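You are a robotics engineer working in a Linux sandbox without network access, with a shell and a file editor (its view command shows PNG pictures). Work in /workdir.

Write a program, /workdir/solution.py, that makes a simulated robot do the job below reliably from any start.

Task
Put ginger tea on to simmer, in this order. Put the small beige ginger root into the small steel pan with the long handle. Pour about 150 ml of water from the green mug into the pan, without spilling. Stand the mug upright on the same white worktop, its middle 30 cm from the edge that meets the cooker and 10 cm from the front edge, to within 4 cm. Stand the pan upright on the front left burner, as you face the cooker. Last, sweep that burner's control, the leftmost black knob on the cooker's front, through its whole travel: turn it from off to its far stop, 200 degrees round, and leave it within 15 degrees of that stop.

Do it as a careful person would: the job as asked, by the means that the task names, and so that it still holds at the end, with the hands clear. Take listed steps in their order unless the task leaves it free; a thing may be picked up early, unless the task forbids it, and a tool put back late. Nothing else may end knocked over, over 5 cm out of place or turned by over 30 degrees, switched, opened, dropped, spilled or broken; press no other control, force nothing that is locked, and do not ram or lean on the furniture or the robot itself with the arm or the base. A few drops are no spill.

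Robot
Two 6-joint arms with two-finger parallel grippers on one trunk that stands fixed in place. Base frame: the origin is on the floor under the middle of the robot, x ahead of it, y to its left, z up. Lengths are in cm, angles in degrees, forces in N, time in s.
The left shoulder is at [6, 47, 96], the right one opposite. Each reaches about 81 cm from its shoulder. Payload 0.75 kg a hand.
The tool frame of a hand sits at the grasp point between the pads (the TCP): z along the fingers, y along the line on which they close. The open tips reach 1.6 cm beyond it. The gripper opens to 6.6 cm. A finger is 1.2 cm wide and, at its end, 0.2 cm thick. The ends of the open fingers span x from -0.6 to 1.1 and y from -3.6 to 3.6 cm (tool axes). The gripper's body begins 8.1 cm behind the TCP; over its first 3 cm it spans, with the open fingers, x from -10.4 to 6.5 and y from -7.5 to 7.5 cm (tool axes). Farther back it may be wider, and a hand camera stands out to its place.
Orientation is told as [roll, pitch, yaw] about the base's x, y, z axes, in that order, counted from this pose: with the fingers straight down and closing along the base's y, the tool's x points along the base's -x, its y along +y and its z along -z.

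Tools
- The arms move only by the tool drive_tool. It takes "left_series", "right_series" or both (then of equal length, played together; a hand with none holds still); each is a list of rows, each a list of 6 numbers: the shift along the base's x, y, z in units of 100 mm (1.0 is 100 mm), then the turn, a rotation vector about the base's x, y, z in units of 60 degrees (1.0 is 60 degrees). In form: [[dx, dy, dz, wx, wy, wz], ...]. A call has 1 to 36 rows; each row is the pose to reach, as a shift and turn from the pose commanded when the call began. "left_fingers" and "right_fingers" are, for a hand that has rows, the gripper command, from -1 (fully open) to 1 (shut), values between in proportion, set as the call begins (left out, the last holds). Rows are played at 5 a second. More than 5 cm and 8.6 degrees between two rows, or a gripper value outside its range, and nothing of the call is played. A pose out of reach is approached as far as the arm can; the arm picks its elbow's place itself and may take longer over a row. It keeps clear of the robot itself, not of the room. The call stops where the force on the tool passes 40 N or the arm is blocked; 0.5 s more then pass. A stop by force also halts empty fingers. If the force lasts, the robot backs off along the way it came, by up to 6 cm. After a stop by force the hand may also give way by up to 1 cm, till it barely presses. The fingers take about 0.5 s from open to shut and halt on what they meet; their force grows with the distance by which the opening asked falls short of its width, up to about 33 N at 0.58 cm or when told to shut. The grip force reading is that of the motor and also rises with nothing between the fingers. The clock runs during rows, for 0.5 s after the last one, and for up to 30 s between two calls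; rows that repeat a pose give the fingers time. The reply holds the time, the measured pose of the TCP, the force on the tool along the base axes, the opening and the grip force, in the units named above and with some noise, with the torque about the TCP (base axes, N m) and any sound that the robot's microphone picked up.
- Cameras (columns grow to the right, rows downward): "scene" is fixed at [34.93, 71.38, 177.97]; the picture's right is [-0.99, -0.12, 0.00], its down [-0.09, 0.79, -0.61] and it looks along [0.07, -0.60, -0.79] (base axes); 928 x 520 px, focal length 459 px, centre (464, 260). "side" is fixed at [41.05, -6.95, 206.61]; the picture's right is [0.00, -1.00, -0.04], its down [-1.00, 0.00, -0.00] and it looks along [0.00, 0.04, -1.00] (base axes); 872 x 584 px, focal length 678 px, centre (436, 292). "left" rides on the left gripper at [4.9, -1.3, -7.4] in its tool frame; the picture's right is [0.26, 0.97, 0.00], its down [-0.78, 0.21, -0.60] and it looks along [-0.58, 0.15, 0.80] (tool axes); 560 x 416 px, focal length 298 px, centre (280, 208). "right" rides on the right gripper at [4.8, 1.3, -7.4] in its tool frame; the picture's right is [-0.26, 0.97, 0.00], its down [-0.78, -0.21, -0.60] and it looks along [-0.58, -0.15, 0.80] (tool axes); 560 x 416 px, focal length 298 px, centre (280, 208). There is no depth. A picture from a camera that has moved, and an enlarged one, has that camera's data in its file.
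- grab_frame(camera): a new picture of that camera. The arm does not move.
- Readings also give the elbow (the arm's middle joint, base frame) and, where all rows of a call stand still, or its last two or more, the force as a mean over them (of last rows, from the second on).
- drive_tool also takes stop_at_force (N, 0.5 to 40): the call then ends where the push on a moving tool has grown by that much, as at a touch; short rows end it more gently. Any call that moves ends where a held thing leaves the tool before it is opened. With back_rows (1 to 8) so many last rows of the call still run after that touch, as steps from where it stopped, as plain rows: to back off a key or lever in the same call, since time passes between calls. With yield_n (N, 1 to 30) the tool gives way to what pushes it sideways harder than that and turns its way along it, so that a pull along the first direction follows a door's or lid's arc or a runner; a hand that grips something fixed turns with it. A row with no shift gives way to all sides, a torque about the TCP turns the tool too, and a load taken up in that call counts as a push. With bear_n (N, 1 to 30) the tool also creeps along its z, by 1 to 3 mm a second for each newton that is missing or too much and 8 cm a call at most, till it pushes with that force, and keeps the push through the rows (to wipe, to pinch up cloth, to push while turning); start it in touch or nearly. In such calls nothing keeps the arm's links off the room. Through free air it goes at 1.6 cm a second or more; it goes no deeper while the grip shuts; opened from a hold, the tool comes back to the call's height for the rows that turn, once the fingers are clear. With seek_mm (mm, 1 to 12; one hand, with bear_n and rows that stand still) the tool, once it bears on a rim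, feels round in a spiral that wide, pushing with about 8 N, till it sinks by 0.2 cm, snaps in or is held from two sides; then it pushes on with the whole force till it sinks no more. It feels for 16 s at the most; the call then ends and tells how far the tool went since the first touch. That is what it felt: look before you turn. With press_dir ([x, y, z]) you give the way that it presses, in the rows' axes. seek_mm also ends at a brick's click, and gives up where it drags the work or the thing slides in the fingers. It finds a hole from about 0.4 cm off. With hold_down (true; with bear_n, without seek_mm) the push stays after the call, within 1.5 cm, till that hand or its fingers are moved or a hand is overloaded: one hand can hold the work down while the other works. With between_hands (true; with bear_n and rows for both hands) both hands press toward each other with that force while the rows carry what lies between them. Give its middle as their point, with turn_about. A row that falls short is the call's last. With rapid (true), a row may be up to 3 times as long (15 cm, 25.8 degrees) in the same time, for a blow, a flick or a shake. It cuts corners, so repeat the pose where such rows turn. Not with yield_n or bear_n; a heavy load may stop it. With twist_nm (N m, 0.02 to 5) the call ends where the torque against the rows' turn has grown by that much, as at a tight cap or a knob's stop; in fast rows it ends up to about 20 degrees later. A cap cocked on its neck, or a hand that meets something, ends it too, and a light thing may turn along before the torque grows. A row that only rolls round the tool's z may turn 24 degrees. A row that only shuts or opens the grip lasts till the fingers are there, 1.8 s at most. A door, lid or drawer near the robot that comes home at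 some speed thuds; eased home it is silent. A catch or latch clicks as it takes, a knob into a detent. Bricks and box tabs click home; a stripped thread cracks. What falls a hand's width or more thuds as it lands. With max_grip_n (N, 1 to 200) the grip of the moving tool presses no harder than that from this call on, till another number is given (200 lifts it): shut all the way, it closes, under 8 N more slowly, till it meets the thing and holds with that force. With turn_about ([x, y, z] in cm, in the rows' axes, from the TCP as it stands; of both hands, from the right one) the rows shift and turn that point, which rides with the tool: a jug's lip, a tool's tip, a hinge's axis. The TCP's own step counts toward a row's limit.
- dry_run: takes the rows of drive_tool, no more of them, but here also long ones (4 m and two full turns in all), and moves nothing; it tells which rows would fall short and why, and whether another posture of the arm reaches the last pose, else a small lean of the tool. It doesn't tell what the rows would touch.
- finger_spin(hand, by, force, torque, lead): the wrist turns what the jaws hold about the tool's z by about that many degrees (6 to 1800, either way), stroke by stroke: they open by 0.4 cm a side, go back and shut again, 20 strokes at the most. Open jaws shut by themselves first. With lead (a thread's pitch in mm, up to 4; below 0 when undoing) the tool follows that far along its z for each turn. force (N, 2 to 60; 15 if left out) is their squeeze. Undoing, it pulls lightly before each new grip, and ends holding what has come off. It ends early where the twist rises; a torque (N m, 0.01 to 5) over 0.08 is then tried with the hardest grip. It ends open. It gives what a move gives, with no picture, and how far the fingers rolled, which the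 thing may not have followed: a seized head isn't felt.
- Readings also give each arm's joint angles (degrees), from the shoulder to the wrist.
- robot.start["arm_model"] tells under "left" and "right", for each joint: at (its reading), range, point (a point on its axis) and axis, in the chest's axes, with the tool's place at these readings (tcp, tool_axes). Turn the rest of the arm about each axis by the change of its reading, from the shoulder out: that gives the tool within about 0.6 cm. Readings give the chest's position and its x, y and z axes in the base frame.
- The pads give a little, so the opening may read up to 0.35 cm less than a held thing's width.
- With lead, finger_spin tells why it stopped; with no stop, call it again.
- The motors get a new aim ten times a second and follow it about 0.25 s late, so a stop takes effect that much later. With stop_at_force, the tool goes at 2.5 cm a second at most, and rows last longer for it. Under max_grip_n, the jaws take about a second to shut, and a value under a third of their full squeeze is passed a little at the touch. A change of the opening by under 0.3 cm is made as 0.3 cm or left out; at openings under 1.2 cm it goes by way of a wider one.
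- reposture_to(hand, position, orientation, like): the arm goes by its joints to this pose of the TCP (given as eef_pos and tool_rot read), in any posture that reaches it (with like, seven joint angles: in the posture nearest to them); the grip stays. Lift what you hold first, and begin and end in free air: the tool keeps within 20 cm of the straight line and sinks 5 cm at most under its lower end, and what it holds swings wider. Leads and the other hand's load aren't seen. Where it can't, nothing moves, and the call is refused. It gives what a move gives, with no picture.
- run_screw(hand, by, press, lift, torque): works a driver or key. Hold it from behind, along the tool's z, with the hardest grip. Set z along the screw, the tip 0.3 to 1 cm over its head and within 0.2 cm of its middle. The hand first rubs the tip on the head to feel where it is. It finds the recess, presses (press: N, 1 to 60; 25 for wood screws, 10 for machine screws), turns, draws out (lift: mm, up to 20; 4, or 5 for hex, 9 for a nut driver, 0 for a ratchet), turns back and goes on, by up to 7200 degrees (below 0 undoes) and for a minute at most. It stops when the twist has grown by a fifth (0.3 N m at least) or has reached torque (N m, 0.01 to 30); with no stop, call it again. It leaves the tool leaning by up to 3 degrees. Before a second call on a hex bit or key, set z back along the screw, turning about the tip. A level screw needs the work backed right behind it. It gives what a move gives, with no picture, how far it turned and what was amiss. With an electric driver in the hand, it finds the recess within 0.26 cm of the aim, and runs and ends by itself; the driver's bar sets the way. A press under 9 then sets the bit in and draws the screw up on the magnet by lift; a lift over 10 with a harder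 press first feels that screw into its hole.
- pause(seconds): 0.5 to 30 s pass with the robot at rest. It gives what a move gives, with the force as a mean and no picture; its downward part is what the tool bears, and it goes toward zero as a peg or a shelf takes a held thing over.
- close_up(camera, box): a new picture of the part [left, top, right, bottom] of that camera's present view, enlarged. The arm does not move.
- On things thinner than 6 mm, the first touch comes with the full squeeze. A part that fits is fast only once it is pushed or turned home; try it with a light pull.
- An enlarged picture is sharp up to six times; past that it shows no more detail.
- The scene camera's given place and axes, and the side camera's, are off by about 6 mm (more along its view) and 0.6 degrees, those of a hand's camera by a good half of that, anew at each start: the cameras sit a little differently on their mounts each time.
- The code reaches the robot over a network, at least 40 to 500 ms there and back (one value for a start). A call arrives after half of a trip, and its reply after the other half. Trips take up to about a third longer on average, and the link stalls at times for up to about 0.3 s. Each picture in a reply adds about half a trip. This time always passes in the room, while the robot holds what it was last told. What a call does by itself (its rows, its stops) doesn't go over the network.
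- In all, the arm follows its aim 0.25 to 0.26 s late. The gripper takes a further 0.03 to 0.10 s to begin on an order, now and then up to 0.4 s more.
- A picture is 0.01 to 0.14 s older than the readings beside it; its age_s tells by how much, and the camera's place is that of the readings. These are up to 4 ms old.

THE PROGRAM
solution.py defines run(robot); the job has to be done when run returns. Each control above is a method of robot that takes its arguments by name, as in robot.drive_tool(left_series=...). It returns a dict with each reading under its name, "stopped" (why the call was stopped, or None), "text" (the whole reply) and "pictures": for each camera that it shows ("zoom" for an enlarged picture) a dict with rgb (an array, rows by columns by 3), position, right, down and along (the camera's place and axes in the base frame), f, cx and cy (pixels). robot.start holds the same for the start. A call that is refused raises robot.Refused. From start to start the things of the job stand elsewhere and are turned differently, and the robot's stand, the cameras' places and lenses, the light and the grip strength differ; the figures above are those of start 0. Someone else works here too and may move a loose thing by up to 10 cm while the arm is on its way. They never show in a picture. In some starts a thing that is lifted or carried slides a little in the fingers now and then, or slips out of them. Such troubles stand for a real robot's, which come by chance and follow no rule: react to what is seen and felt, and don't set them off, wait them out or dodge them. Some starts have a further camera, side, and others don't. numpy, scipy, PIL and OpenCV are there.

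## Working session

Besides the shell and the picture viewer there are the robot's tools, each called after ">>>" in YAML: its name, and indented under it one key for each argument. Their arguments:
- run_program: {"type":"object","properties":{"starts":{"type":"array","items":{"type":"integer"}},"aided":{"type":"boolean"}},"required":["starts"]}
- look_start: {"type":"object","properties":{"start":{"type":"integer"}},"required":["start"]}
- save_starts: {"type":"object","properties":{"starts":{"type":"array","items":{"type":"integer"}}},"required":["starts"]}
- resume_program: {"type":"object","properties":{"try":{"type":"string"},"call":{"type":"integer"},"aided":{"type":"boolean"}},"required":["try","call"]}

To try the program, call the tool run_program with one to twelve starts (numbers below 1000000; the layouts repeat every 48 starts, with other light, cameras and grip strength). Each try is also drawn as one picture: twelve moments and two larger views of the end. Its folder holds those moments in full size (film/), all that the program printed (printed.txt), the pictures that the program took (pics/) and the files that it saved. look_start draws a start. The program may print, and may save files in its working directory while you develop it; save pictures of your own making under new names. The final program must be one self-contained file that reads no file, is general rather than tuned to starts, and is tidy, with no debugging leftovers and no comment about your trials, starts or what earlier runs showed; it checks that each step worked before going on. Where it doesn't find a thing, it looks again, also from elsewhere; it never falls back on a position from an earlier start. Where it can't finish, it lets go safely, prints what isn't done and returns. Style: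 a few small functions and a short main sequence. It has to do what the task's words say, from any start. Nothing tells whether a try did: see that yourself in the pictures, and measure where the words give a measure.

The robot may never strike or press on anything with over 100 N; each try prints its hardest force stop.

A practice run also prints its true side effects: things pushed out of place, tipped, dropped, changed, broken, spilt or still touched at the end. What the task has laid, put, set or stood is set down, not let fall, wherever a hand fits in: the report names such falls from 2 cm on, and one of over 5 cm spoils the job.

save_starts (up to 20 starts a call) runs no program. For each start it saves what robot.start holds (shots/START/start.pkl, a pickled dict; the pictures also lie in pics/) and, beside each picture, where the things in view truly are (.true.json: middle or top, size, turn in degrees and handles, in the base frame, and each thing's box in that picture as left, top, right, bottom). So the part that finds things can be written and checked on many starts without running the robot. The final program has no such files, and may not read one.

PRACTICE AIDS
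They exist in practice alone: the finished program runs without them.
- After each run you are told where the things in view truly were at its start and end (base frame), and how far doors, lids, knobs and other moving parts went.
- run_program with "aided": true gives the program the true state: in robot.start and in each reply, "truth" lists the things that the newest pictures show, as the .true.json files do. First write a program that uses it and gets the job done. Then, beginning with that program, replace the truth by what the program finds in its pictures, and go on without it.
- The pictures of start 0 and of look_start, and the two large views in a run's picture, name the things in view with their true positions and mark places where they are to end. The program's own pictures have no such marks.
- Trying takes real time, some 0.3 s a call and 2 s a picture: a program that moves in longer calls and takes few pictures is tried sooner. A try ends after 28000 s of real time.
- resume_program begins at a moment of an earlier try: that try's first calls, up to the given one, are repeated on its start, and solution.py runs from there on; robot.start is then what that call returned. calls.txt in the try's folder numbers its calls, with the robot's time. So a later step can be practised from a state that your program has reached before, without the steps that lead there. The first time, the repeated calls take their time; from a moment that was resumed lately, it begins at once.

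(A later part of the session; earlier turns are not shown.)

```bash
cd /workdir && cat src/i_pan.py src/g_ginger.py src/k_knob.py; cat dev/ids.py dev/e33.py dev/v32.py dev/x.py dev/mk.sh
```

```text
# ---------------------------------------------------------------- the pan

def burner_views(hand, place):
    for distance, dip in ((24, 85), (17, 70), (30, 75)):
        hand.hover(place, distance, dip)
        yield hand.look()


def find_burner(kitchen):
    """The middle of the burner nearest to the worktop's corner, level with its grate."""
    near = np.r_[kitchen.corner + [15, -17, 0.2], 0, 0, 0]
    for view in burner_views(kitchen.right, near[:3] - 2 * X):
        ring = search(view, burner_model, near, grid((8, 8, 0), 0.25), [0], 0.35)
        print('burner', ring[:3] - kitchen.corner, contrast(view, burner_model, ring, np.zeros((1, 3)), 0.35), turn_of(kitchen.right.skew))  #dbg
        if contrast(view, burner_model, ring, np.zeros((1, 3)), 0.35)[0] > 0.55:
            return np.r_[ring[:2], GRATE_Z]
    raise Setback("the burner wasn't found")


def pan_grip(pan, dip, back=0.0, above=0.0, roll=90):
    """One finger lies along the top of the handle and one under it, so that the pan can't swing down."""
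    place = pan[:3] + (15.5 + back) * heading(pan[3]) + (7.3 + 0.24 * back + above) * Z
    return place, aim(pan[3] + 180, dip) @ turn(Z * roll)


def take_pan(kitchen):
    """The hand dips more than the handle slopes, so that its body clears the cooker's grate."""
    hand = kitchen.right

    def go_and_look(pan):
        hand.travel(*first_in_reach(hand.side, (pan_grip(pan, dip, 8.5, 7, roll=0) for dip in (50, 45, 40, 35, 30))))
        return hand.look()

    pan, _ = kitchen.inspect(hand, PAN, go_and_look)
    hand.move(*pan_grip(pan, 32, 11, 3), speed=14)
    hand.move(*pan_grip(pan, 27, 9), speed=6, within=0.4)
    show(hand, 'near')  #dbg
    view = hand.look()
    seen = search(view, pan_handle_end_on, pan, grid((1.8, 1.8, 1.5), 0.3), [0], 0.2)
    seen, score = fit([view], pan_handle_end_on, seen, [0.5, 0.5, 0.5, 0, 0, 0], 0.4)
    print('handle', seen[:3] - pan[:3], round(score, 2), turn_of(hand.skew))  #dbg
    if score < 0.15:
        raise Setback("the pan's handle isn't before the fingers")
    for back in (8, 2):
        hand.move(*pan_grip(seen, 27, back), speed=5, within=0.4)
    hand.move(*pan_grip(seen, 27), speed=3)
    print('at handle', hand.place - pan_grip(seen, 27)[0], hand.reading('wrist_force'))  #dbg
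    hand.grasp(PAN, seen, 200)
    show(hand, 'grip'); print(true_tilt(hand, PAN))  #dbg
    return seen[:2] - pan[:2]


def lift_pan(kitchen):
    """A stretched arm can't lift the pan, so it slides it nearer first, short of the cooker."""
    hand, pan = kitchen.right, kitchen.poses["pan"]
    back = heading(pan[3])
    slide = min(norm(hand.span) - 46, (pan[1] - kitchen.corner[1] - PAN_RADIUS - 2) / max(-back[1], 0.1))
    if slide > 0:
        hand.move(hand.place + slide * back + Z, speed=4)
        hand.taken_at = hand.place, hand.axes
        kitchen.poses["pan"] = pan + np.r_[slide * back, 0, 0, 0]
    hand.move(hand.place + 6 * Z + 1.5 * back, speed=5, within=8)
    hand.move(hand.place + 10 * Z + 3 * back, turn(np.cross(Z, back) * 12) @ hand.axes, speed=6, within=3)
    show(hand, 'lifted'); print(true_tilt(hand, PAN))  #dbg


def stand_pan(kitchen, shift):
    """The pan hangs a little nose down from the fingers; it comes level again as it is lowered."""
    hand, goal = kitchen.right, np.r_[kitchen.burner[:2] + shift, GRATE_Z, HANDLE_COURSE, 0, 0]
    hand.set_down(*pan_grip(goal, 15, above=0.4))
    print('down', true_tilt(hand, PAN))  #dbg
    kitchen.poses["pan"] = goal
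    hand.let_go(-10 * hand.axes[:, 2])


def pan_on_cooker(kitchen):
    """Where the pan stands near the burner. Its black handle is lost against the cooker."""
    for view in burner_views(kitchen.right, kitchen.burner):
        pan = find(view, BOWL, np.r_[kitchen.burner, 0], grid((11, 11, 0), 0.35), near_by=True)
        print('off burner', LOG[-1][1][:3] - kitchen.burner, round(LOG[-1][2], 2))  #dbg
        if pan is not None:
            return pan[:3]
    kitchen.locate(PAN)
    raise Setback("the pan is still on the worktop")


def nudge_pan(kitchen, pan):
    """The shut fingers dip into the pan, well above the water, and draw it by its wall to the burner's middle."""
    hand, way = kitchen.right, heading(bearing(kitchen.burner - pan))
    inside, middle = (np.r_[place[:2], pan[2] + PAN_HEIGHT - 0.9] for place in (pan, kitchen.burner))
    course = bearing(middle - SHOULDERS[hand.side])
    _, axes = first_in_reach(hand.side, ((middle + 5 * way, aim(course, dip)) for dip in range(75, 50, -5)))
    fingers = hand_cloud(0) @ axes.T
    end = middle + (PAN_RADIUS - (fingers[fingers[:, 2] < 1] @ way).max()) * way
    hand.travel(inside + 7 * Z, axes)
    hand.move(inside + 3 * Z, axes, speed=4, within=0.6, right_fingers=1)
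    for place in (inside, end, middle + 2 * Z):
        hand.creep(place, axes)
    hand.move(middle + 10 * Z, axes, speed=8)
    hand.fingers(6.6)


def put_pan(kitchen):
    if kitchen.poses["pan"][1] > kitchen.corner[1]:
        kitchen.burner = find_burner(kitchen)
        shift = take_pan(kitchen)
        lift_pan(kitchen)
        stand_pan(kitchen, shift)
    for near_enough in (2.3, 2.8, 3.5):
        pan = pan_on_cooker(kitchen)
        if norm(pan[:2] - kitchen.burner[:2]) < near_enough:
            return
        nudge_pan(kitchen, pan)
    raise Setback("the pan doesn't stand on the burner's middle")


# ---------------------------------------------------------------- the ginger

def ginger_grip(ginger, axes):
    """The tool's place with the fingertips beside the root, a little past its middle, just short of the worktop."""
    tips = ginger[:3] + 1.4 * heading(bearing(-axes[:, 0])) + (0.45 + 2.3 * abs(axes[2, 1]) - 0.6 * axes[2, 0]) * Z
    return tips - 1.6 * axes[:, 2] * [0.5, 0.5, 1]


def ginger_approach(side, ginger, obstacles):
    """Tool axes that come at the root steeply and lengthwise, as far as reach and its neighbours allow."""
    toward = bearing(ginger[:3] - SHOULDERS[side])
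    along = toward + (ginger[3] - toward + 90) % 180 - 90
    cloud = hand_cloud(4.8)
    options = []
    for askew, dip, bank in product(range(-24, 25, 8), range(45, 95, 7), (-12, 0, 12)):
        axes = turn(heading(along + askew) * bank) @ aim(along + askew, dip)
        way = [ginger_grip(ginger, axes) - back * axes[:, 2] for back in (0, 4, 8)]
        if in_reach(side, way[0], axes):
            room = min(clearance(place + cloud @ axes.T, obstacles) for place in way)
            options.append((room - (askew / 30) ** 2 - abs(bank) / 40 - abs(dip - 78) / 80, axes))
    if not options:
        raise Setback("the ginger is out of reach")
    return max(options, key=lambda option: option[0])[1]


def take_ginger(kitchen):
    hand = kitchen.left
    ginger, _ = kitchen.look_down(hand, GINGER, Z, 12, 80)
    axes = ginger_approach(hand.side, ginger, kitchen.obstacles(MUG, PAN))
    hand.move(ginger_grip(ginger, axes) - 10 * axes[:, 2], axes)
    hand.move(ginger_grip(ginger, axes) - 4 * axes[:, 2], axes, within=0.4)
    view = hand.look()
    ginger = search(view, ginger_model, ginger, grid((2, 2, 0), 0.3), [0], 0.4)
    ginger, score = fit([view], ginger_model, ginger, [2, 2, 1, 10, 0, 0], 0.6)
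    print('near', ginger[:4], round(score, 2), turn_of(hand.skew))  #dbg
    if score < 0.35:
        raise Setback("the ginger isn't before the fingers")
    place = ginger_grip(ginger, axes)
    hand.move(place + 1.5 * Z, axes, speed=5, within=0.35, left_fingers=-0.45)
    hand.move(place, axes, speed=3, within=0.5)
    print('at ginger', hand.place - place, hand.reading('wrist_force'), axes[2])  #dbg
    hand.fingers(3.4)
    hand.touch(-Z, 3, 3)
    print('touched', hand.place - place, hand.reading('wrist_force'))  #dbg
    hand.grasp(GINGER, ginger, 20)
    print('gripped', hand.place - place, hand.opening)  #dbg
    if hand.opening > 3.3:
        hand.let_go(5 * Z)
        raise Setback("the fingers have caught more than the ginger")
    del kitchen.poses["ginger"]
    hand.move(hand.place - 6 * axes[:, 2], speed=6)


def release_pose(hand, pan):
    """The tool's lowest pose over the pan's middle: the hand's camera stays above the rim, the root above the floor."""
    course = bearing(pan[:3] - SHOULDERS[hand.side])
    root = hand.hold[0] + GINGER_CLOUD @ hand.hold[1].T

    def lowest(dip):
        axes = aim(course, dip)
        return pan[:3] + max(PAN_HEIGHT + 0.2 - CAMERA_PLACE @ axes[2], 0.3 - (root @ axes[2]).min()) * Z, axes
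    return first_in_reach(hand.side, map(lowest, range(68, 30, -1)))


def ginger_in_pan(kitchen):
    """Whether a patch much yellower than the steel shows in the pan's opening."""
    pan, view = kitchen.look_down(kitchen.left, BOWL, 3 * Z, 21, 70)
    opening = np.zeros_like(view.hidden)
    cv2.fillConvexPoly(opening, view.project(placed(tube(6.3, PAN_HEIGHT, PAN_HEIGHT), pan)).astype(np.int32), 1)
    red, _, blue = cv2.GaussianBlur(view.rgb, (0, 0), 1)[(opening > 0) & (view.hidden == 0)].T
    yellow = (red - blue) / (red + 10)
    print('ginger area', (yellow > np.median(yellow) + 0.28).sum() / view.scale(pan[:3]) ** 2)  #dbg
    return (yellow > np.median(yellow) + 0.28).sum() > 3 * view.scale(pan[:3]) ** 2


def put_ginger(kitchen):
    hand = kitchen.left
    if "ginger" not in kitchen.poses:
        if ginger_in_pan(kitchen):
            return
        kitchen.locate(GINGER)
    take_ginger(kitchen)
    pan, _ = kitchen.look_down(hand, BOWL, 4 * Z, 19, 70, aside=0.75)
    place, axes = release_pose(hand, pan)
    hand.move(np.r_[place[:2], pan[2] + 14], axes, within=0.6)
    hand.move(place + 2.5 * Z, axes, speed=6, within=0.4)
    hand.move(place, axes, speed=3)
    print('release', place - pan[:3], hand.place - place, 'dip', round(angle_between(Z, axes[:, 2]) - 90))  #dbg
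    hand.let_go(12 * Z)
    if not ginger_in_pan(kitchen):
        raise Setback("the ginger doesn't show in the pan")


# ---------------------------------------------------------------- the knob

def knob_grip(pivot, swing, back=0.0):
    """The tool's pose on the knob's base, swung about the knob's axis. It dips, to clear the robot's stand."""
    around = turn(-X * swing)
    return pivot + around @ [-2.35 - back, 0, 0.3], around @ aim(0, 47)


def read_knob(hand, pivot, swing, reach):
    """Where the knob near this place stands and how far it is turned."""
    for back, look_swing in ((2.4, swing), (3.6, swing + 12), (5, 10)):
        hand.move(*knob_grip(pivot, look_swing, back), within=0.5, **{f"{hand.side}_fingers": -0.8})
        view = hand.look()
        spots = candidates(view, dial_model, np.r_[pivot, 0, 0, -90], grid([reach] * 3, (0.7, 0.3, 0.3)), [0], 0.3, 3)
        dial, score = best_fit(view, dial_model, spots, [2, 2, 2, 0, 0, 0], 0.5)
        mark = search(view, mark_model, dial, grid((0, 0.16, 0.16), 0.05), range(-60, 300, 4), 0.08)
        mark, plain = fit([view], mark_model, mark, [0, 0.5, 0.5, 15, 0, 0], 0.12)
        print('knob', dial[:3] - pivot, round(score, 2), 'angle', round(mark[3], 1), round(plain, 2), true_knob(hand))  #dbg
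        if min(score, plain) > 0.4:
            return dial[:3], mark[3]
    raise Setback("the knob doesn't show")


def stroke_start(side, pivot):
    """The first swing about the knob's axis at which the wrist keeps away from the shoulder and from its stops."""
    def easy(swing):
        poses = [knob_grip(pivot, swing, back) for back in (0, 3.4)]
        return all(norm(span_of(side, *pose)) > 15 and 0 < postures(side, *pose)[0][6] < 160 for pose in poses)
    return next(filter(easy, range(-25, 10, 5)), 10)


def stroke_knob(hand, pivot, start, swing):
    """Turns the knob by its round base, with a grip so light that it slips at the stop."""
    hand.move(*knob_grip(pivot, start, 1.3), speed=4, within=0.3)
    hand.move(*knob_grip(pivot, start), speed=3)
    hand.touch(X, 3, 5)
    print('at', turn(X * start) @ (hand.place - pivot), hand.reading('wrist_force'))  #dbg
    hand.fingers(0, rows=8, max_grip_n=14)
    place, axes = hand.place, hand.axes
    swings = [*np.linspace(0, swing, int(swing / 4) + 2)[1:], swing]
    hand.play([(pivot + turn(-X * a) @ (place - pivot), turn(-X * a) @ axes) for a in swings])
    print('turned', round(swing), hand.opening, turn(X * (start + swing)) @ (hand.place - pivot), hand.reading('wrist_force'))  #dbg
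    hand.fingers(6.0, rows=4)
    hand.move(hand.place - 3 * X, speed=8)


def turn_knob(kitchen):
    hand = kitchen.right
    pivot = kitchen.corner + [-2.8, -14, -6]
    first = stroke_start(hand.side, pivot)
    hand.travel(*knob_grip(pivot, max(first, 0), 4.5))
    pivot, _ = read_knob(hand, pivot - 1.5 * X, max(first, 0), 3.5)
    aimed_at = 0
    for _ in range(16):
        pivot, angle = read_knob(hand, pivot, first, 1.5)
        if aimed_at > KNOB_TRAVEL + 8 and angle > KNOB_TRAVEL - 6:
            return hand.move(hand.place + 15 * Z)
        swing = np.clip(KNOB_TRAVEL + 12 - angle, 10, 42)
        stroke_knob(hand, pivot, first, swing)
        aimed_at = angle + swing
    raise Setback("the knob hasn't come to its far stop")
IDS = {(np.float64(34.9), np.float64(71.4), np.float64(178.0)): 0, (np.float64(-40.8), np.float64(-68.9), np.float64(193.4)): 1, (np.float64(50.0), np.float64(64.0), np.float64(182.7)): 2, (np.float64(36.3), np.float64(-92.1), np.float64(204.6)): 3, (np.float64(7.0), np.float64(-66.7), np.float64(174.2)): 4, (np.float64(15.3), np.float64(-53.4), np.float64(189.5)): 5, (np.float64(9.0), np.float64(52.9), np.float64(188.8)): 6, (np.float64(34.8), np.float64(-66.7), np.float64(180.0)): 7, (np.float64(16.2), np.float64(107.0), np.float64(185.9)): 8, (np.float64(17.8), np.float64(58.2), np.float64(187.0)): 9, (np.float64(-15.5), np.float64(-84.4), np.float64(198.4)): 10, (np.float64(34.6), np.float64(-59.9), np.float64(186.5)): 11, (np.float64(-8.9), np.float64(-64.4), np.float64(168.2)): 12, (np.float64(31.4), np.float64(-73.6), np.float64(220.1)): 13, (np.float64(38.2), np.float64(-73.2), np.float64(220.4)): 14, (np.float64(21.8), np.float64(91.6), np.float64(166.2)): 15, (np.float64(-1.6), np.float64(-62.4), np.float64(175.1)): 16, (np.float64(24.3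), np.float64(-66.2), np.float64(179.2)): 17, (np.float64(-22.4), np.float64(71.9), np.float64(216.9)): 18, (np.float64(7.0), np.float64(115.4), np.float64(189.8)): 19, (np.float64(35.8), np.float64(-81.9), np.float64(213.4)): 20, (np.float64(42.9), np.float64(-62.4), np.float64(184.8)): 21, (np.float64(17.2), np.float64(55.8), np.float64(186.9)): 22, (np.float64(13.8), np.float64(-70.5), np.float64(221.7)): 23, (np.float64(21.8), np.float64(60.1), np.float64(187.3)): 24, (np.float64(-6.4), np.float64(-57.1), np.float64(168.4)): 25, (np.float64(35.0), np.float64(-74.1), np.float64(219.7)): 26, (np.float64(6.4), np.float64(-51.1), np.float64(185.4)): 27, (np.float64(42.0), np.float64(-60.6), np.float64(185.1)): 28, (np.float64(6.8), np.float64(-65.4), np.float64(222.6)): 29, (np.float64(21.8), np.float64(57.0), np.float64(187.4)): 30, (np.float64(-32.5), np.float64(55.7), np.float64(220.4)): 31, (np.float64(-2.7), np.float64(-72.5), np.float64(214.8)): 32, (np.float64(39.5), np.float64(-56.3), np.float64(188.8)): 33, (np.float64(-10.6), np.float64(-61.6), np.float64(170.3)): 34, (np.float64(9.7), np.float64(92.2), np.float64(161.4)): 35, (np.float64(21.0), np.float64(75.6), np.float64(170.0)): 36, (np.float64(48.5), np.float64(-61.6), np.float64(183.3)): 37, (np.float64(21.4), np.float64(129.3), np.float64(179.7)): 38, (np.float64(11.3), np.float64(-49.7), np.float64(191.0)): 39, (np.float64(21.7), np.float64(-64.0), np.float64(181.5)): 40, (np.float64(-5.4), np.float64(-67.3), np.float64(164.0)): 41, (np.float64(15.2), np.float64(-64.4), np.float64(179.3)): 42, (np.float64(-8.7), np.float64(-60.4), np.float64(172.2)): 43, (np.float64(19.7), np.float64(89.8), np.float64(167.0)): 44, (np.float64(-13.7), np.float64(52.1), np.float64(179.0)): 45, (np.float64(26.1), np.float64(62.2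), np.float64(184.1)): 46, (np.float64(11.5), np.float64(-65.0), np.float64(177.6)): 47, (np.float64(28.3), np.float64(59.1), np.float64(187.5)): 48, (np.float64(36.8), np.float64(64.6), np.float64(184.6)): 49, (np.float64(34.8), np.float64(73.2), np.float64(175.0)): 50}

P = {}
def mug_grip(mug, back):
    axes = axes_of(mug) @ turn(P['roll'] * Y) @ aim(90 + P['obl'], P['dip'])
    return placed(np.array([P['r'], 0, P['z']]), mug) + (P['depth'] - back) * axes[:, 2], axes

def cycle(K, home):
    h = K.left
    mug, _ = K.look_down(h, MUG, 2.5 * X + 7 * Z, 19, 86)
    h.travel(*mug_grip(mug, 10))
    for back, reach in ((6, 2.4), (P['depth'] + 0.4, 1)):
        view = h.look()
        spots = [mug, *candidates(view, mug_model, mug, grid([reach] * 3, 0.3), [0], 0.3, 3)]
        mug, score = best_fit(view, mug_model, spots, [2, 2, 2, 0.5, 0.5, 0.5], 0.6)
        h.move(*mug_grip(mug, back), speed=5, within=0.25, left_fingers=0.12)
    h.move(*mug_grip(mug, 0), speed=3, left_fingers=0.35)
    h.grasp(MUG, mug, 200)
    course = bearing(h.axes[:, 2])
    def state():
        zoom(h, 'scene', h.place+2*h.axes[:, 2], 13); t = truth(h, 'mug')
        return h.axes.T @ (np.array(t['centre']) - h.place), t
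    r0, t0 = state(); w0 = h.opening
    place, axes0 = h.taken_at
    axes = turn(heading(course) * -P['away']) @ turn(-heading(course + 90) * P['back']) @ axes0
    h.move(h.place + 2 * Z, speed=4)
    h.move(place + 11 * Z, axes, speed=6, within=1)
    r1, t1 = state()
    out = f"{P['name']:28s} drag {wrap(t0['yaw'] - mug[3]):3.0f} w {w0:.2f}/{h.opening:.2f} dip {angle_between(Z, h.axes[:, 2]) - 90:.0f} tilt {t1['tilt']:2d} yaw {t1['yaw']:.0f} |"
    for i in range(SLACKS):
        h.load = None
        h.fingers(h.opening + 0.5, rows=1); h.fingers(0, rows=5)
        r, t = state()
        out += f" {norm(r - r1):.1f}({t['tilt']},{t['yaw']:.0f})"
        if norm(r - r1) > 2.5: break
    builtins.print(out)

def run(robot):
    START.update(robot.start)
    start = IDS[tuple(round(x, 1) for x in robot.start['pictures']['scene']['position'])]
    K = Kitchen(robot); K.cameras = ['scene']
    K.corner = true_corner(K.left)
    K.poses['mug'] = true_mug(K.left); home = np.array(truth(K.left, 'mug')['centre'])
    v = VARIANTS[[4, 5, 7, 10, 11, 12, 13, 14, 15, 16, 18, 47].index(start)]
    P.update(roll=17, obl=8, dip=23, r=7.05, z=4.85, depth=2.4, back=38, away=0); P.update(v); P['name'] = ' '.join(f'{k}={x}' for k, x in v.items())
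    cycle(K, home)
SLACKS = 2
VARIANTS = [dict(back=38), dict(back=38), dict(back=30, away=12), dict(depth=3.1), dict(roll=26, z=4.4), dict(roll=35, z=4.1, r=6.8), dict(roll=8), dict(obl=-4), dict(obl=18), dict(z=5.5), dict(away=-12), dict(back=10, away=22)]


# ---- development aids
import pickle
from PIL import Image
np.set_printoptions(precision=2, suppress=True, linewidth=200)
def hands(robot):
    readings = dict(robot.start)
    return Hand(robot, "left", readings), Hand(robot, "right", readings)
def show(h, tag=''):
    L = h.readings; s = h.side
    print(tag, 't', L['t'], s[0], h.place, np.array(L[s+'_tool_rot']), 'F', np.round(L[s+'_wrist_force']), 'w', h.opening, L[s+'_gripper_force'], 'q', np.round(L[s+'_joint angles']), L.get('stopped') or '')
def keep(h, pic, name):
    pickle.dump({'pic': pic, 'state': {k: v for k, v in h.readings.items() if k not in ('pictures', 'arm_model')}, 'skew': h.skew}, open(name+'.pkl', 'wb'))
    Image.fromarray(np.asarray(pic['rgb'])).save(name+'.png')
def snap(h, name, level=True):
    v = h.look(level); keep(h, h.readings['pictures'][h.side], name); return v
def zoom(h, cam, P, r, name=None):
    v = View(START['pictures'][cam]); u, w = v.project(np.asarray(P, float)); s = r*v.scale(np.asarray(P, float))
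    box = [max(0, u-s), max(0, w-s), min(v.size[0], u+s), min(v.size[1], w+s)]
    p = h.call('close_up', camera=cam, box=[int(round(b)) for b in box])['pictures']['zoom']
    if name: keep(h, p, name)
    return View(p)
def truth(h, name):
    for t in h.readings.get('truth') or []:
        if t['name'] == name: return t
def brief(t): return t and {k: v for k, v in t.items() if k not in ('name', 'size', 'box', 'moves', 'axis', 'shut_open')}
def true_corner(h): k = truth(h, 'front left ring')['top']; return np.array([k[0]-15.5, k[1]+17.5, 91.4])
def true_mug(h):
    t = truth(h, 'mug'); return np.r_[np.array(t['centre'][:2])-1.9*heading(t['yaw'])[:2], t['foot_top_z'][0], t['yaw'], 0, 0]
def true_pan(h):
    t = truth(h, 'milk pan'); return np.r_[np.array(t['handles'][0][:2])-16.0*heading(t['yaw'])[:2], t['foot_top_z'][0], t['yaw'], 0, 0]
START = {}
_call = Hand.call
COUNT = [0]
def _logged(self, control, **arguments):
    reply = _call(self, control, **arguments); COUNT[0] += 1
    for cam, pic in reply.get('pictures', {}).items():
        state = {k: v for k, v in self.readings.items() if k not in ('pictures', 'arm_model', 'text')}
        pickle.dump({'pic': pic, 'state': state, 'skew': self.skew, 'cam': cam}, open(f'p{COUNT[0]:03d}.pkl', 'wb'))
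    return reply
Hand.call = _logged
def true_knob(h):
    t = truth(h, 'front left knob'); return t and ('true', t['now'])
def true_tilt(h, thing):
    if 'truth' not in h.readings: return ''
    zoom(h, 'scene', h.place+4*h.axes[:, 2], 17); t = truth(h, {'pan': 'milk pan', 'ginger': 'ginger root'}.get(thing.name, thing.name))
    return t and ('true', t['tilt'], t['foot_top_z'][0])
def true_edge(h, course):
    t = truth(h, 'mug'); p = truth(h, 'milk pan')
    if not (t and p): return None
    a = turn(-heading(course)*t['tilt']) @ turn(Z*(course+180))
    return turn(-Z*course) @ (np.array(t['centre'])-a@[1.9, MUG_RADIUS, 4.75]-true_pan(h)[:3])

def true_error(h, mug, pan):
    t = truth(h, 'mug'); p = truth(h, 'milk pan')
    if not (t and p): return None
    c = bearing(pan[:3]-SHOULDERS['left'])-12; a = axes_of(mug)
    low = mug[:3]+MUG_RADIUS*a@unit(-a[2]*[1, 1, 0])
    return 'err', (turn(-Z*c) @ (mug[:3]+a@[1.9, 0, 4.75]-pan[:3]-np.array(t['centre'])+true_pan(h)[:3])).round(1), 'edge', (turn(-Z*c) @ (low-pan[:3])).round(1)
import builtins
def print(*a, **k):
    with open('log.txt', 'a') as f: builtins.print(*a, **k, file=f)
    if a and isinstance(a[0], str) and a[0].split()[:1] and a[0].split()[0] in ('Setback:', 'Done.', 'Not', 'STOP', 'poured'): builtins.print(*a, **k)
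#!/bin/bash
# mk.sh exp.py : src/[a-y]_*.py + dev/x.py + exp ; mk.sh dev : all + aids ; no argument: the final program
cd /workdir
if [ $# -eq 0 ]; then cat src/[a-z]_*.py | grep -v '#dbg$' > solution.py
elif [ "$1" = dev ]; then cat src/[a-z]_*.py dev/x.py > solution.py
else cat src/[a-y]_*.py dev/x.py "$@" > solution.py; fi
python3 -m py_compile solution.py && echo built
```

```bash
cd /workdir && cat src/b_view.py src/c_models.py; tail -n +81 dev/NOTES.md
```

```text
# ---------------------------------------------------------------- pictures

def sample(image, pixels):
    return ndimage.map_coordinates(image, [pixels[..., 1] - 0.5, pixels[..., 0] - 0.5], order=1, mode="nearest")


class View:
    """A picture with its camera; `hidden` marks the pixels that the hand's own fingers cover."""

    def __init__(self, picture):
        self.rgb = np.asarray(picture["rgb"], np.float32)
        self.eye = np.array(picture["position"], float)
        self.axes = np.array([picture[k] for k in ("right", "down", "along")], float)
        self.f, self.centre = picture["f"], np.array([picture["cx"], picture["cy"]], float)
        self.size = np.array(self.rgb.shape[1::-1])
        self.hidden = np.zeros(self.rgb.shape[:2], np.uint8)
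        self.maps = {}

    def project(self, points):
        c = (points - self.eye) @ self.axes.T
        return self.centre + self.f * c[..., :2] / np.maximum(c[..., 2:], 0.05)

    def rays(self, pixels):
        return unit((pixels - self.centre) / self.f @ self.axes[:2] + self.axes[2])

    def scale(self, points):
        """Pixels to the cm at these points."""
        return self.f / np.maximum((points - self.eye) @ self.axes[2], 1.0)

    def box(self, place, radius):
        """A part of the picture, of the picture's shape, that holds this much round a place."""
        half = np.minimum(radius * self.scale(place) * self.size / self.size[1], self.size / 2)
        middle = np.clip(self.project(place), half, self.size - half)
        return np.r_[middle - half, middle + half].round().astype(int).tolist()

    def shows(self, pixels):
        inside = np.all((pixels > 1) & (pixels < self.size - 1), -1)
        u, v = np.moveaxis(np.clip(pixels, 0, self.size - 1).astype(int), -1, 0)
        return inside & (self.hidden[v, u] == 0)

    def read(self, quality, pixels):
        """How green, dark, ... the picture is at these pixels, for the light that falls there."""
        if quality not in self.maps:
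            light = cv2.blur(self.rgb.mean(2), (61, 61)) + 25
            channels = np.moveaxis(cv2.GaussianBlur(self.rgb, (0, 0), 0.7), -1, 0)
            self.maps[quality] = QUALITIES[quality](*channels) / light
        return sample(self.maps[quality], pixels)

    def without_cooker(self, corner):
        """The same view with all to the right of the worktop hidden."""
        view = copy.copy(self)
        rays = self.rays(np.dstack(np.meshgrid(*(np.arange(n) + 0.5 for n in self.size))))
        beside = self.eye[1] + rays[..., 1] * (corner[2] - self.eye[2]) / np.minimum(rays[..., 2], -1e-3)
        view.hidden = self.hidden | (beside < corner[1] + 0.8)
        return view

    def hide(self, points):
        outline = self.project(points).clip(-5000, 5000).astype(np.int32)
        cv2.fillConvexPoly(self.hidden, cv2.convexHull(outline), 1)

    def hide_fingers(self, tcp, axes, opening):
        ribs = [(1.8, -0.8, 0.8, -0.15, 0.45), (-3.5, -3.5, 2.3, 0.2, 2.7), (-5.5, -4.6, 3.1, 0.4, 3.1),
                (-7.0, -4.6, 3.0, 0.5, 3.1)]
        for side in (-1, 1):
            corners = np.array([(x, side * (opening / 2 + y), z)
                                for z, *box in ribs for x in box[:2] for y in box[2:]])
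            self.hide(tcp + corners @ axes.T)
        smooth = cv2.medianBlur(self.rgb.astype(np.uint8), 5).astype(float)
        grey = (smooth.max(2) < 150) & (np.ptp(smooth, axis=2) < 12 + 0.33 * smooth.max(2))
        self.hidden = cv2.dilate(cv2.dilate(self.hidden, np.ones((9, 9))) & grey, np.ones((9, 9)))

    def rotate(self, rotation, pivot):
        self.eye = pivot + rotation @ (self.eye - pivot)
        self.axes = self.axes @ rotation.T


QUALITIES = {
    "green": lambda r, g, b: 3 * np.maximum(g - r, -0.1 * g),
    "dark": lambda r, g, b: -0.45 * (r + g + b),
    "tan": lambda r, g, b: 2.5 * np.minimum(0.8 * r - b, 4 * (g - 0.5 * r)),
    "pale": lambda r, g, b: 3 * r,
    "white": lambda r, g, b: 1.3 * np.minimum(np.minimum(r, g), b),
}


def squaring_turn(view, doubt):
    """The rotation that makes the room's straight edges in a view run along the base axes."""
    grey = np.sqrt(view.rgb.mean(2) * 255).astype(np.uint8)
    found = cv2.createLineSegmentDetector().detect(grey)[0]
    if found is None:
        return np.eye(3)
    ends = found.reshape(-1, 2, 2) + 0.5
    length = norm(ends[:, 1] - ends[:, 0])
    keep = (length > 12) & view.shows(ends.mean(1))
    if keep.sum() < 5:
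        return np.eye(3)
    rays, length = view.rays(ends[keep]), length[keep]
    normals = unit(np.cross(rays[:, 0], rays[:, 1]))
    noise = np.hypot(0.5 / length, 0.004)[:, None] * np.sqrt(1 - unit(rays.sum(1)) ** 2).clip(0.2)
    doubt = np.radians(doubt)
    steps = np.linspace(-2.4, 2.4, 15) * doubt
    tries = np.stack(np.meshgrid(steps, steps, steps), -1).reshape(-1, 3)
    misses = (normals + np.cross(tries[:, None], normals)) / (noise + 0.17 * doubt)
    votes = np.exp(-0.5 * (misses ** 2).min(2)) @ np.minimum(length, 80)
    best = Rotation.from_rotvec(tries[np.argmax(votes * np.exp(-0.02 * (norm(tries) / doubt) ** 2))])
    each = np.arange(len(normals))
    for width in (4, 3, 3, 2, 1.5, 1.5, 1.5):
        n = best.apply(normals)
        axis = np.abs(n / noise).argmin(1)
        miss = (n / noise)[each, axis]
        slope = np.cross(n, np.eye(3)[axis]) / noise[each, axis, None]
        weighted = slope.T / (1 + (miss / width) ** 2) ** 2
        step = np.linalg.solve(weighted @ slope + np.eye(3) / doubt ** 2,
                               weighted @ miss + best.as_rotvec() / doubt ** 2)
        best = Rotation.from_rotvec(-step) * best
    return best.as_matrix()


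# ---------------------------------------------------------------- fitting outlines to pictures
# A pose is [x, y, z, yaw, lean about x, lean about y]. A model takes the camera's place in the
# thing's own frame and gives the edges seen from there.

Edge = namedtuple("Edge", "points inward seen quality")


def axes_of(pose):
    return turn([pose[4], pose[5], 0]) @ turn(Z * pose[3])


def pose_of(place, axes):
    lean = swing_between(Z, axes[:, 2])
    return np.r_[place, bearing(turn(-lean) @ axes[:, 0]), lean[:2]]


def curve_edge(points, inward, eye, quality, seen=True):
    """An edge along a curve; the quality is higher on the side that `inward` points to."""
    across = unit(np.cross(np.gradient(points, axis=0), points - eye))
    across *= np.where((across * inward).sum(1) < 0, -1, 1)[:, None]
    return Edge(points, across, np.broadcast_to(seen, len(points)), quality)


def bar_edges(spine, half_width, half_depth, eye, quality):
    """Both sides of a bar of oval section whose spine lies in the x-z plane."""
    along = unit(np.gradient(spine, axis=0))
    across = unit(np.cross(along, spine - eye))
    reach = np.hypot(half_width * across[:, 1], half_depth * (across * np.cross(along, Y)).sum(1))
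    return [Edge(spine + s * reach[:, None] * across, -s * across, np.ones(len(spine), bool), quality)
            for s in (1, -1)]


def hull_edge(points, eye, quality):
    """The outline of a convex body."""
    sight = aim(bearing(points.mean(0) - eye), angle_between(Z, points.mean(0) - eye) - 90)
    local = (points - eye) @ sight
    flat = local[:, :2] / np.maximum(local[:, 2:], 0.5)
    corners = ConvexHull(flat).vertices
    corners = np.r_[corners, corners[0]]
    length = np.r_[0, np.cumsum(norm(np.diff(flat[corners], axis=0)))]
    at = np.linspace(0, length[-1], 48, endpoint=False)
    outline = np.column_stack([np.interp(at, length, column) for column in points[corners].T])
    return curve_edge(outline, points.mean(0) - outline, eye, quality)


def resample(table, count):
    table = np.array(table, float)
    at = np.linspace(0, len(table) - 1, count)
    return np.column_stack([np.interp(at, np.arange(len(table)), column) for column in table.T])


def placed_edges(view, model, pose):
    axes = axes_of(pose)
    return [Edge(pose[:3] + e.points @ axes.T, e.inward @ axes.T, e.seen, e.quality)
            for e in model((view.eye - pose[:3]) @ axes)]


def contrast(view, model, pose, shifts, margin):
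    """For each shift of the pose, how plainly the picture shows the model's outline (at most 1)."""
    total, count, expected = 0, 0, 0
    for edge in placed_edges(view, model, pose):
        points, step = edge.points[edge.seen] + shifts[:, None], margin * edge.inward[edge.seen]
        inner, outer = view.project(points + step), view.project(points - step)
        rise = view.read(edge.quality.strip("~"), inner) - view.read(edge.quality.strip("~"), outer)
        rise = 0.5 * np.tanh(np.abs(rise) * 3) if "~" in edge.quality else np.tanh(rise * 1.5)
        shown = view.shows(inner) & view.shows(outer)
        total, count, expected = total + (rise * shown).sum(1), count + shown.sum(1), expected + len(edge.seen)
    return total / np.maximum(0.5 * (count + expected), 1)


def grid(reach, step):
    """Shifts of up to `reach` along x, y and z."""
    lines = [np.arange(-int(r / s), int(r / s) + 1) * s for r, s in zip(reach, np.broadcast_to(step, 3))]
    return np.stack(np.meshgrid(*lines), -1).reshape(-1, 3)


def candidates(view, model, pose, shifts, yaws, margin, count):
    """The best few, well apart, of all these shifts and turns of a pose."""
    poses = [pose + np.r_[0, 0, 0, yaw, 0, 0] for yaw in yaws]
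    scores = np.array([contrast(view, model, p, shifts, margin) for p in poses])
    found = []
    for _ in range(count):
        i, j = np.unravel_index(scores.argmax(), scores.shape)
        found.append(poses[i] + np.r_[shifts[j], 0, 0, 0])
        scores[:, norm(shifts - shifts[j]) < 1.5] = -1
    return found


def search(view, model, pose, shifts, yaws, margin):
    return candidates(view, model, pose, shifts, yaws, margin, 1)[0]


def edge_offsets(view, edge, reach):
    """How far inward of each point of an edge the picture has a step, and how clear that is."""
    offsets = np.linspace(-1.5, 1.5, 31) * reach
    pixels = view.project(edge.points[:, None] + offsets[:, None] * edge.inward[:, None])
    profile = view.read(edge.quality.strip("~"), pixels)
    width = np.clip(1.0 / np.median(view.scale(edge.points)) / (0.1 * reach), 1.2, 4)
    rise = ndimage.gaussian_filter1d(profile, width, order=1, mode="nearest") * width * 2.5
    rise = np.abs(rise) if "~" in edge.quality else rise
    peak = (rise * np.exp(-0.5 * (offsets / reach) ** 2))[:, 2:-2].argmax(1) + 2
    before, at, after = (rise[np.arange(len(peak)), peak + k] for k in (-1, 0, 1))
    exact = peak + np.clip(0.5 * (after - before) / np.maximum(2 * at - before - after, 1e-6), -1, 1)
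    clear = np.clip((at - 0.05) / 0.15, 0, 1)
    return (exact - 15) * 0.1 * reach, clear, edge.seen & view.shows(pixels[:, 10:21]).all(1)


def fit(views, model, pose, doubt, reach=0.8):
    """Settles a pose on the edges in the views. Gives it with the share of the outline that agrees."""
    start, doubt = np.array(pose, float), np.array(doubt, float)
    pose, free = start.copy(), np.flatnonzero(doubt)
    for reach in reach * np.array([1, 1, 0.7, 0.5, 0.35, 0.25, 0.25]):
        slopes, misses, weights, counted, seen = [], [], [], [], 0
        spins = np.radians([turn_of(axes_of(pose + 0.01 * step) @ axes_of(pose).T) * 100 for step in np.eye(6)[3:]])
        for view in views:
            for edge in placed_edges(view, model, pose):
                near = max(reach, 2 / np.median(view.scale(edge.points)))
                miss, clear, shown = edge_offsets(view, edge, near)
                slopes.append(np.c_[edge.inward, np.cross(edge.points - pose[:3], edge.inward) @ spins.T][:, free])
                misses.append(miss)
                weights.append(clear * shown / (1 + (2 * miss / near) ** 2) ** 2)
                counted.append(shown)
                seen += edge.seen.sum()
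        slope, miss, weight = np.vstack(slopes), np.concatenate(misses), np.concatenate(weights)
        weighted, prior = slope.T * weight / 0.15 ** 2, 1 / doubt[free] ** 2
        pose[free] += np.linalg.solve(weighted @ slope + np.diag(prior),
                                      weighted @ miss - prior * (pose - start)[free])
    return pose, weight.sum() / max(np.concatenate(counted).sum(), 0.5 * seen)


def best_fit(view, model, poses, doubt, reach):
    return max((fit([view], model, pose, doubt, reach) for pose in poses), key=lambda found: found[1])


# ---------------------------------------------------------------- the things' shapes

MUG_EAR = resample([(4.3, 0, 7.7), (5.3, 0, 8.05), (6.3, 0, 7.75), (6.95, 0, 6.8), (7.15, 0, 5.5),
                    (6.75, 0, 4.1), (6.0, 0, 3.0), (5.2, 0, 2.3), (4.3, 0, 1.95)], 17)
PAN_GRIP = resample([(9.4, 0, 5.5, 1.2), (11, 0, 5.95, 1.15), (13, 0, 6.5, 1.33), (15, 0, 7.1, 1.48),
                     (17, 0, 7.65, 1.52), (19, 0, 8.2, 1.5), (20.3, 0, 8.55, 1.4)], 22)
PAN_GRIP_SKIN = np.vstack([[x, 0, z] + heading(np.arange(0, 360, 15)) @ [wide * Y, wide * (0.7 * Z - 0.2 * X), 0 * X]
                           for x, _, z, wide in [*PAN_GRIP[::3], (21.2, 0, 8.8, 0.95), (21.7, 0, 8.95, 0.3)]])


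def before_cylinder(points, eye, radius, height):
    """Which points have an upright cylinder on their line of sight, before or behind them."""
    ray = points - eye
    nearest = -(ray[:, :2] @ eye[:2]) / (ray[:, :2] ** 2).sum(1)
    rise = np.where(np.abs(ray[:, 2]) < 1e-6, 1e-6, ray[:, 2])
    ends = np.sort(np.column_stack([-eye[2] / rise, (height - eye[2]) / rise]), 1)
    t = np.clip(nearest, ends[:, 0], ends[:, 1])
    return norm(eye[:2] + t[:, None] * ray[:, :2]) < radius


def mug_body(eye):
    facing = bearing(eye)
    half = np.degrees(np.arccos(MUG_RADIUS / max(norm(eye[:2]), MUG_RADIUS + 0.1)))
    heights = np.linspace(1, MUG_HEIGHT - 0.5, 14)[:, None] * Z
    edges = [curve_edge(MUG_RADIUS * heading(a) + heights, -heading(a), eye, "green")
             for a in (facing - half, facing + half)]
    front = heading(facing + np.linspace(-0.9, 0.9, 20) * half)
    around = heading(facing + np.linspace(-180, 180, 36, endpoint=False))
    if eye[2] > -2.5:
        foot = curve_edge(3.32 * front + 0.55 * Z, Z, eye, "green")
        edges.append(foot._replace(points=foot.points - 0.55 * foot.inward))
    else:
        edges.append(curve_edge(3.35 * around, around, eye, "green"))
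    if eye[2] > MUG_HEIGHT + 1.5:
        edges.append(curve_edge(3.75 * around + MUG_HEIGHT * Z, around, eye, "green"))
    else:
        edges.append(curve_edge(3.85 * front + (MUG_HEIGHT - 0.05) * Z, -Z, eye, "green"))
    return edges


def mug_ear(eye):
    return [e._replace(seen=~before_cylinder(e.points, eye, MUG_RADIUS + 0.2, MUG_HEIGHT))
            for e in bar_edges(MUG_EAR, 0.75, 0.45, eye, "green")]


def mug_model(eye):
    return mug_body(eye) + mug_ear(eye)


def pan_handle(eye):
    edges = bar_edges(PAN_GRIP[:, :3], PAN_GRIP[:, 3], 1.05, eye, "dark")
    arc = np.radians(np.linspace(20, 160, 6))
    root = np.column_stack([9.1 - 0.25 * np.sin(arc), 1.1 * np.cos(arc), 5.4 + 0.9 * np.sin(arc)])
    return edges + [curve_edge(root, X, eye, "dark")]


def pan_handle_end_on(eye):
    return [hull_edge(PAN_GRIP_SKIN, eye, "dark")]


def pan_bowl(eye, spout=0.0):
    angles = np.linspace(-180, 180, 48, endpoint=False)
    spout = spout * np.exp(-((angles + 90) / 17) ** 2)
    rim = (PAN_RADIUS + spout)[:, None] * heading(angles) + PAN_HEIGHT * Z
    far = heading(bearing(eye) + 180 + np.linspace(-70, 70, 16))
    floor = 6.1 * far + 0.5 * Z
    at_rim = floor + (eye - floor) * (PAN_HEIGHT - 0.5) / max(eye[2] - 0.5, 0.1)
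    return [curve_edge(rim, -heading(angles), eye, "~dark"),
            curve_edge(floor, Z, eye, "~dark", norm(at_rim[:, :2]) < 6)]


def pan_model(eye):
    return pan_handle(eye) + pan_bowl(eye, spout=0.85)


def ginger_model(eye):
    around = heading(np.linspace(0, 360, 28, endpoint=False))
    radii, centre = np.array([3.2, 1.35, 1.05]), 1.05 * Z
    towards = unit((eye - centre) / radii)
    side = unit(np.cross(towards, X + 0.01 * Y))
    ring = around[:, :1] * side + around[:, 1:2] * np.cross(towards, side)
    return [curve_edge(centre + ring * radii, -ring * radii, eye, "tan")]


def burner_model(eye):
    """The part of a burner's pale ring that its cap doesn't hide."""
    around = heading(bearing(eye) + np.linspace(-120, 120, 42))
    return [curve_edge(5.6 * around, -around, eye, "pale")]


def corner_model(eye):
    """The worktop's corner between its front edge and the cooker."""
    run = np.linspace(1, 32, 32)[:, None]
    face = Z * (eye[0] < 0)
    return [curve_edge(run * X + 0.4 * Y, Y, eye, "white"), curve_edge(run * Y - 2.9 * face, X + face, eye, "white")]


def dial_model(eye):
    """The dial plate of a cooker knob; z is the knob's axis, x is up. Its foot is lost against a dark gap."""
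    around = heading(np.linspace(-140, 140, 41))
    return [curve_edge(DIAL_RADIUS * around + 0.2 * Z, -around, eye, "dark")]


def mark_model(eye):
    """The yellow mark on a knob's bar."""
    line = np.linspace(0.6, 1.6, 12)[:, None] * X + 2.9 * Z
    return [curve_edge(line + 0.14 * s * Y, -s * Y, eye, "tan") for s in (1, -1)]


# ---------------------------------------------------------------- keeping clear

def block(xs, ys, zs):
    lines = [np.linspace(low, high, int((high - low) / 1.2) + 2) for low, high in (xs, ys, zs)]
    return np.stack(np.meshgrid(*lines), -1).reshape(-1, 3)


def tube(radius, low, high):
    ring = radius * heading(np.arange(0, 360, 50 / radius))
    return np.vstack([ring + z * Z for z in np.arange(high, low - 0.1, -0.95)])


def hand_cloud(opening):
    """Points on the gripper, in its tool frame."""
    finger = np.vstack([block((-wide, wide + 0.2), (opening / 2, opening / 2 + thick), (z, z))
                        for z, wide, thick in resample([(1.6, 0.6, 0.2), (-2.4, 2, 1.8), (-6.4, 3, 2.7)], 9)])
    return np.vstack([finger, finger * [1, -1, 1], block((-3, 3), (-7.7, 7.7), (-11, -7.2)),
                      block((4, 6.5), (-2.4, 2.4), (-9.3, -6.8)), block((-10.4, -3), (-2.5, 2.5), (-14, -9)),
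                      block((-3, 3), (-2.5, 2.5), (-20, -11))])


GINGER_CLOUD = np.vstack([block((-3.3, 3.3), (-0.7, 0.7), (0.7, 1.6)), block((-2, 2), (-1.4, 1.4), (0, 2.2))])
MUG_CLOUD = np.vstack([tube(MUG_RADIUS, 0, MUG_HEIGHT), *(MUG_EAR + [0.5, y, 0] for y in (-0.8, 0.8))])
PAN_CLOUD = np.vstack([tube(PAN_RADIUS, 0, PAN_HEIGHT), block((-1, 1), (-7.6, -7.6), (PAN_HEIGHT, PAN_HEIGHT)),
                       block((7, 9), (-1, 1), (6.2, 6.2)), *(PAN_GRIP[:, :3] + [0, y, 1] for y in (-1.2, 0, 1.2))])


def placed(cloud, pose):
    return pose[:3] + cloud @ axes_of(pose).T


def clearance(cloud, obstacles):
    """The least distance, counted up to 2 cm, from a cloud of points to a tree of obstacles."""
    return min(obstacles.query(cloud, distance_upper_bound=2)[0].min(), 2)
```

```bash
cd /workdir && cat > dev/v32.py <<'EOF'
SLACKS = 2
VARIANTS = [dict(obl=18, back=0), dict(obl=18, back=15), dict(obl=18, back=28), dict(obl=26, back=0), dict(obl=26, back=15), dict(obl=26, back=28),
 dict(obl=18, depth=3.1, back=0), dict(obl=18, depth=3.1, back=15), dict(obl=18, depth=3.1, back=28), dict(obl=26, roll=26, z=4.4, back=0), dict(obl=26, roll=26, z=4.4, back=15), dict(obl=34, back=10)]
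EOF
dev/mk.sh dev/ids.py dev/e33.py dev/v32.py
```

```text
built
```

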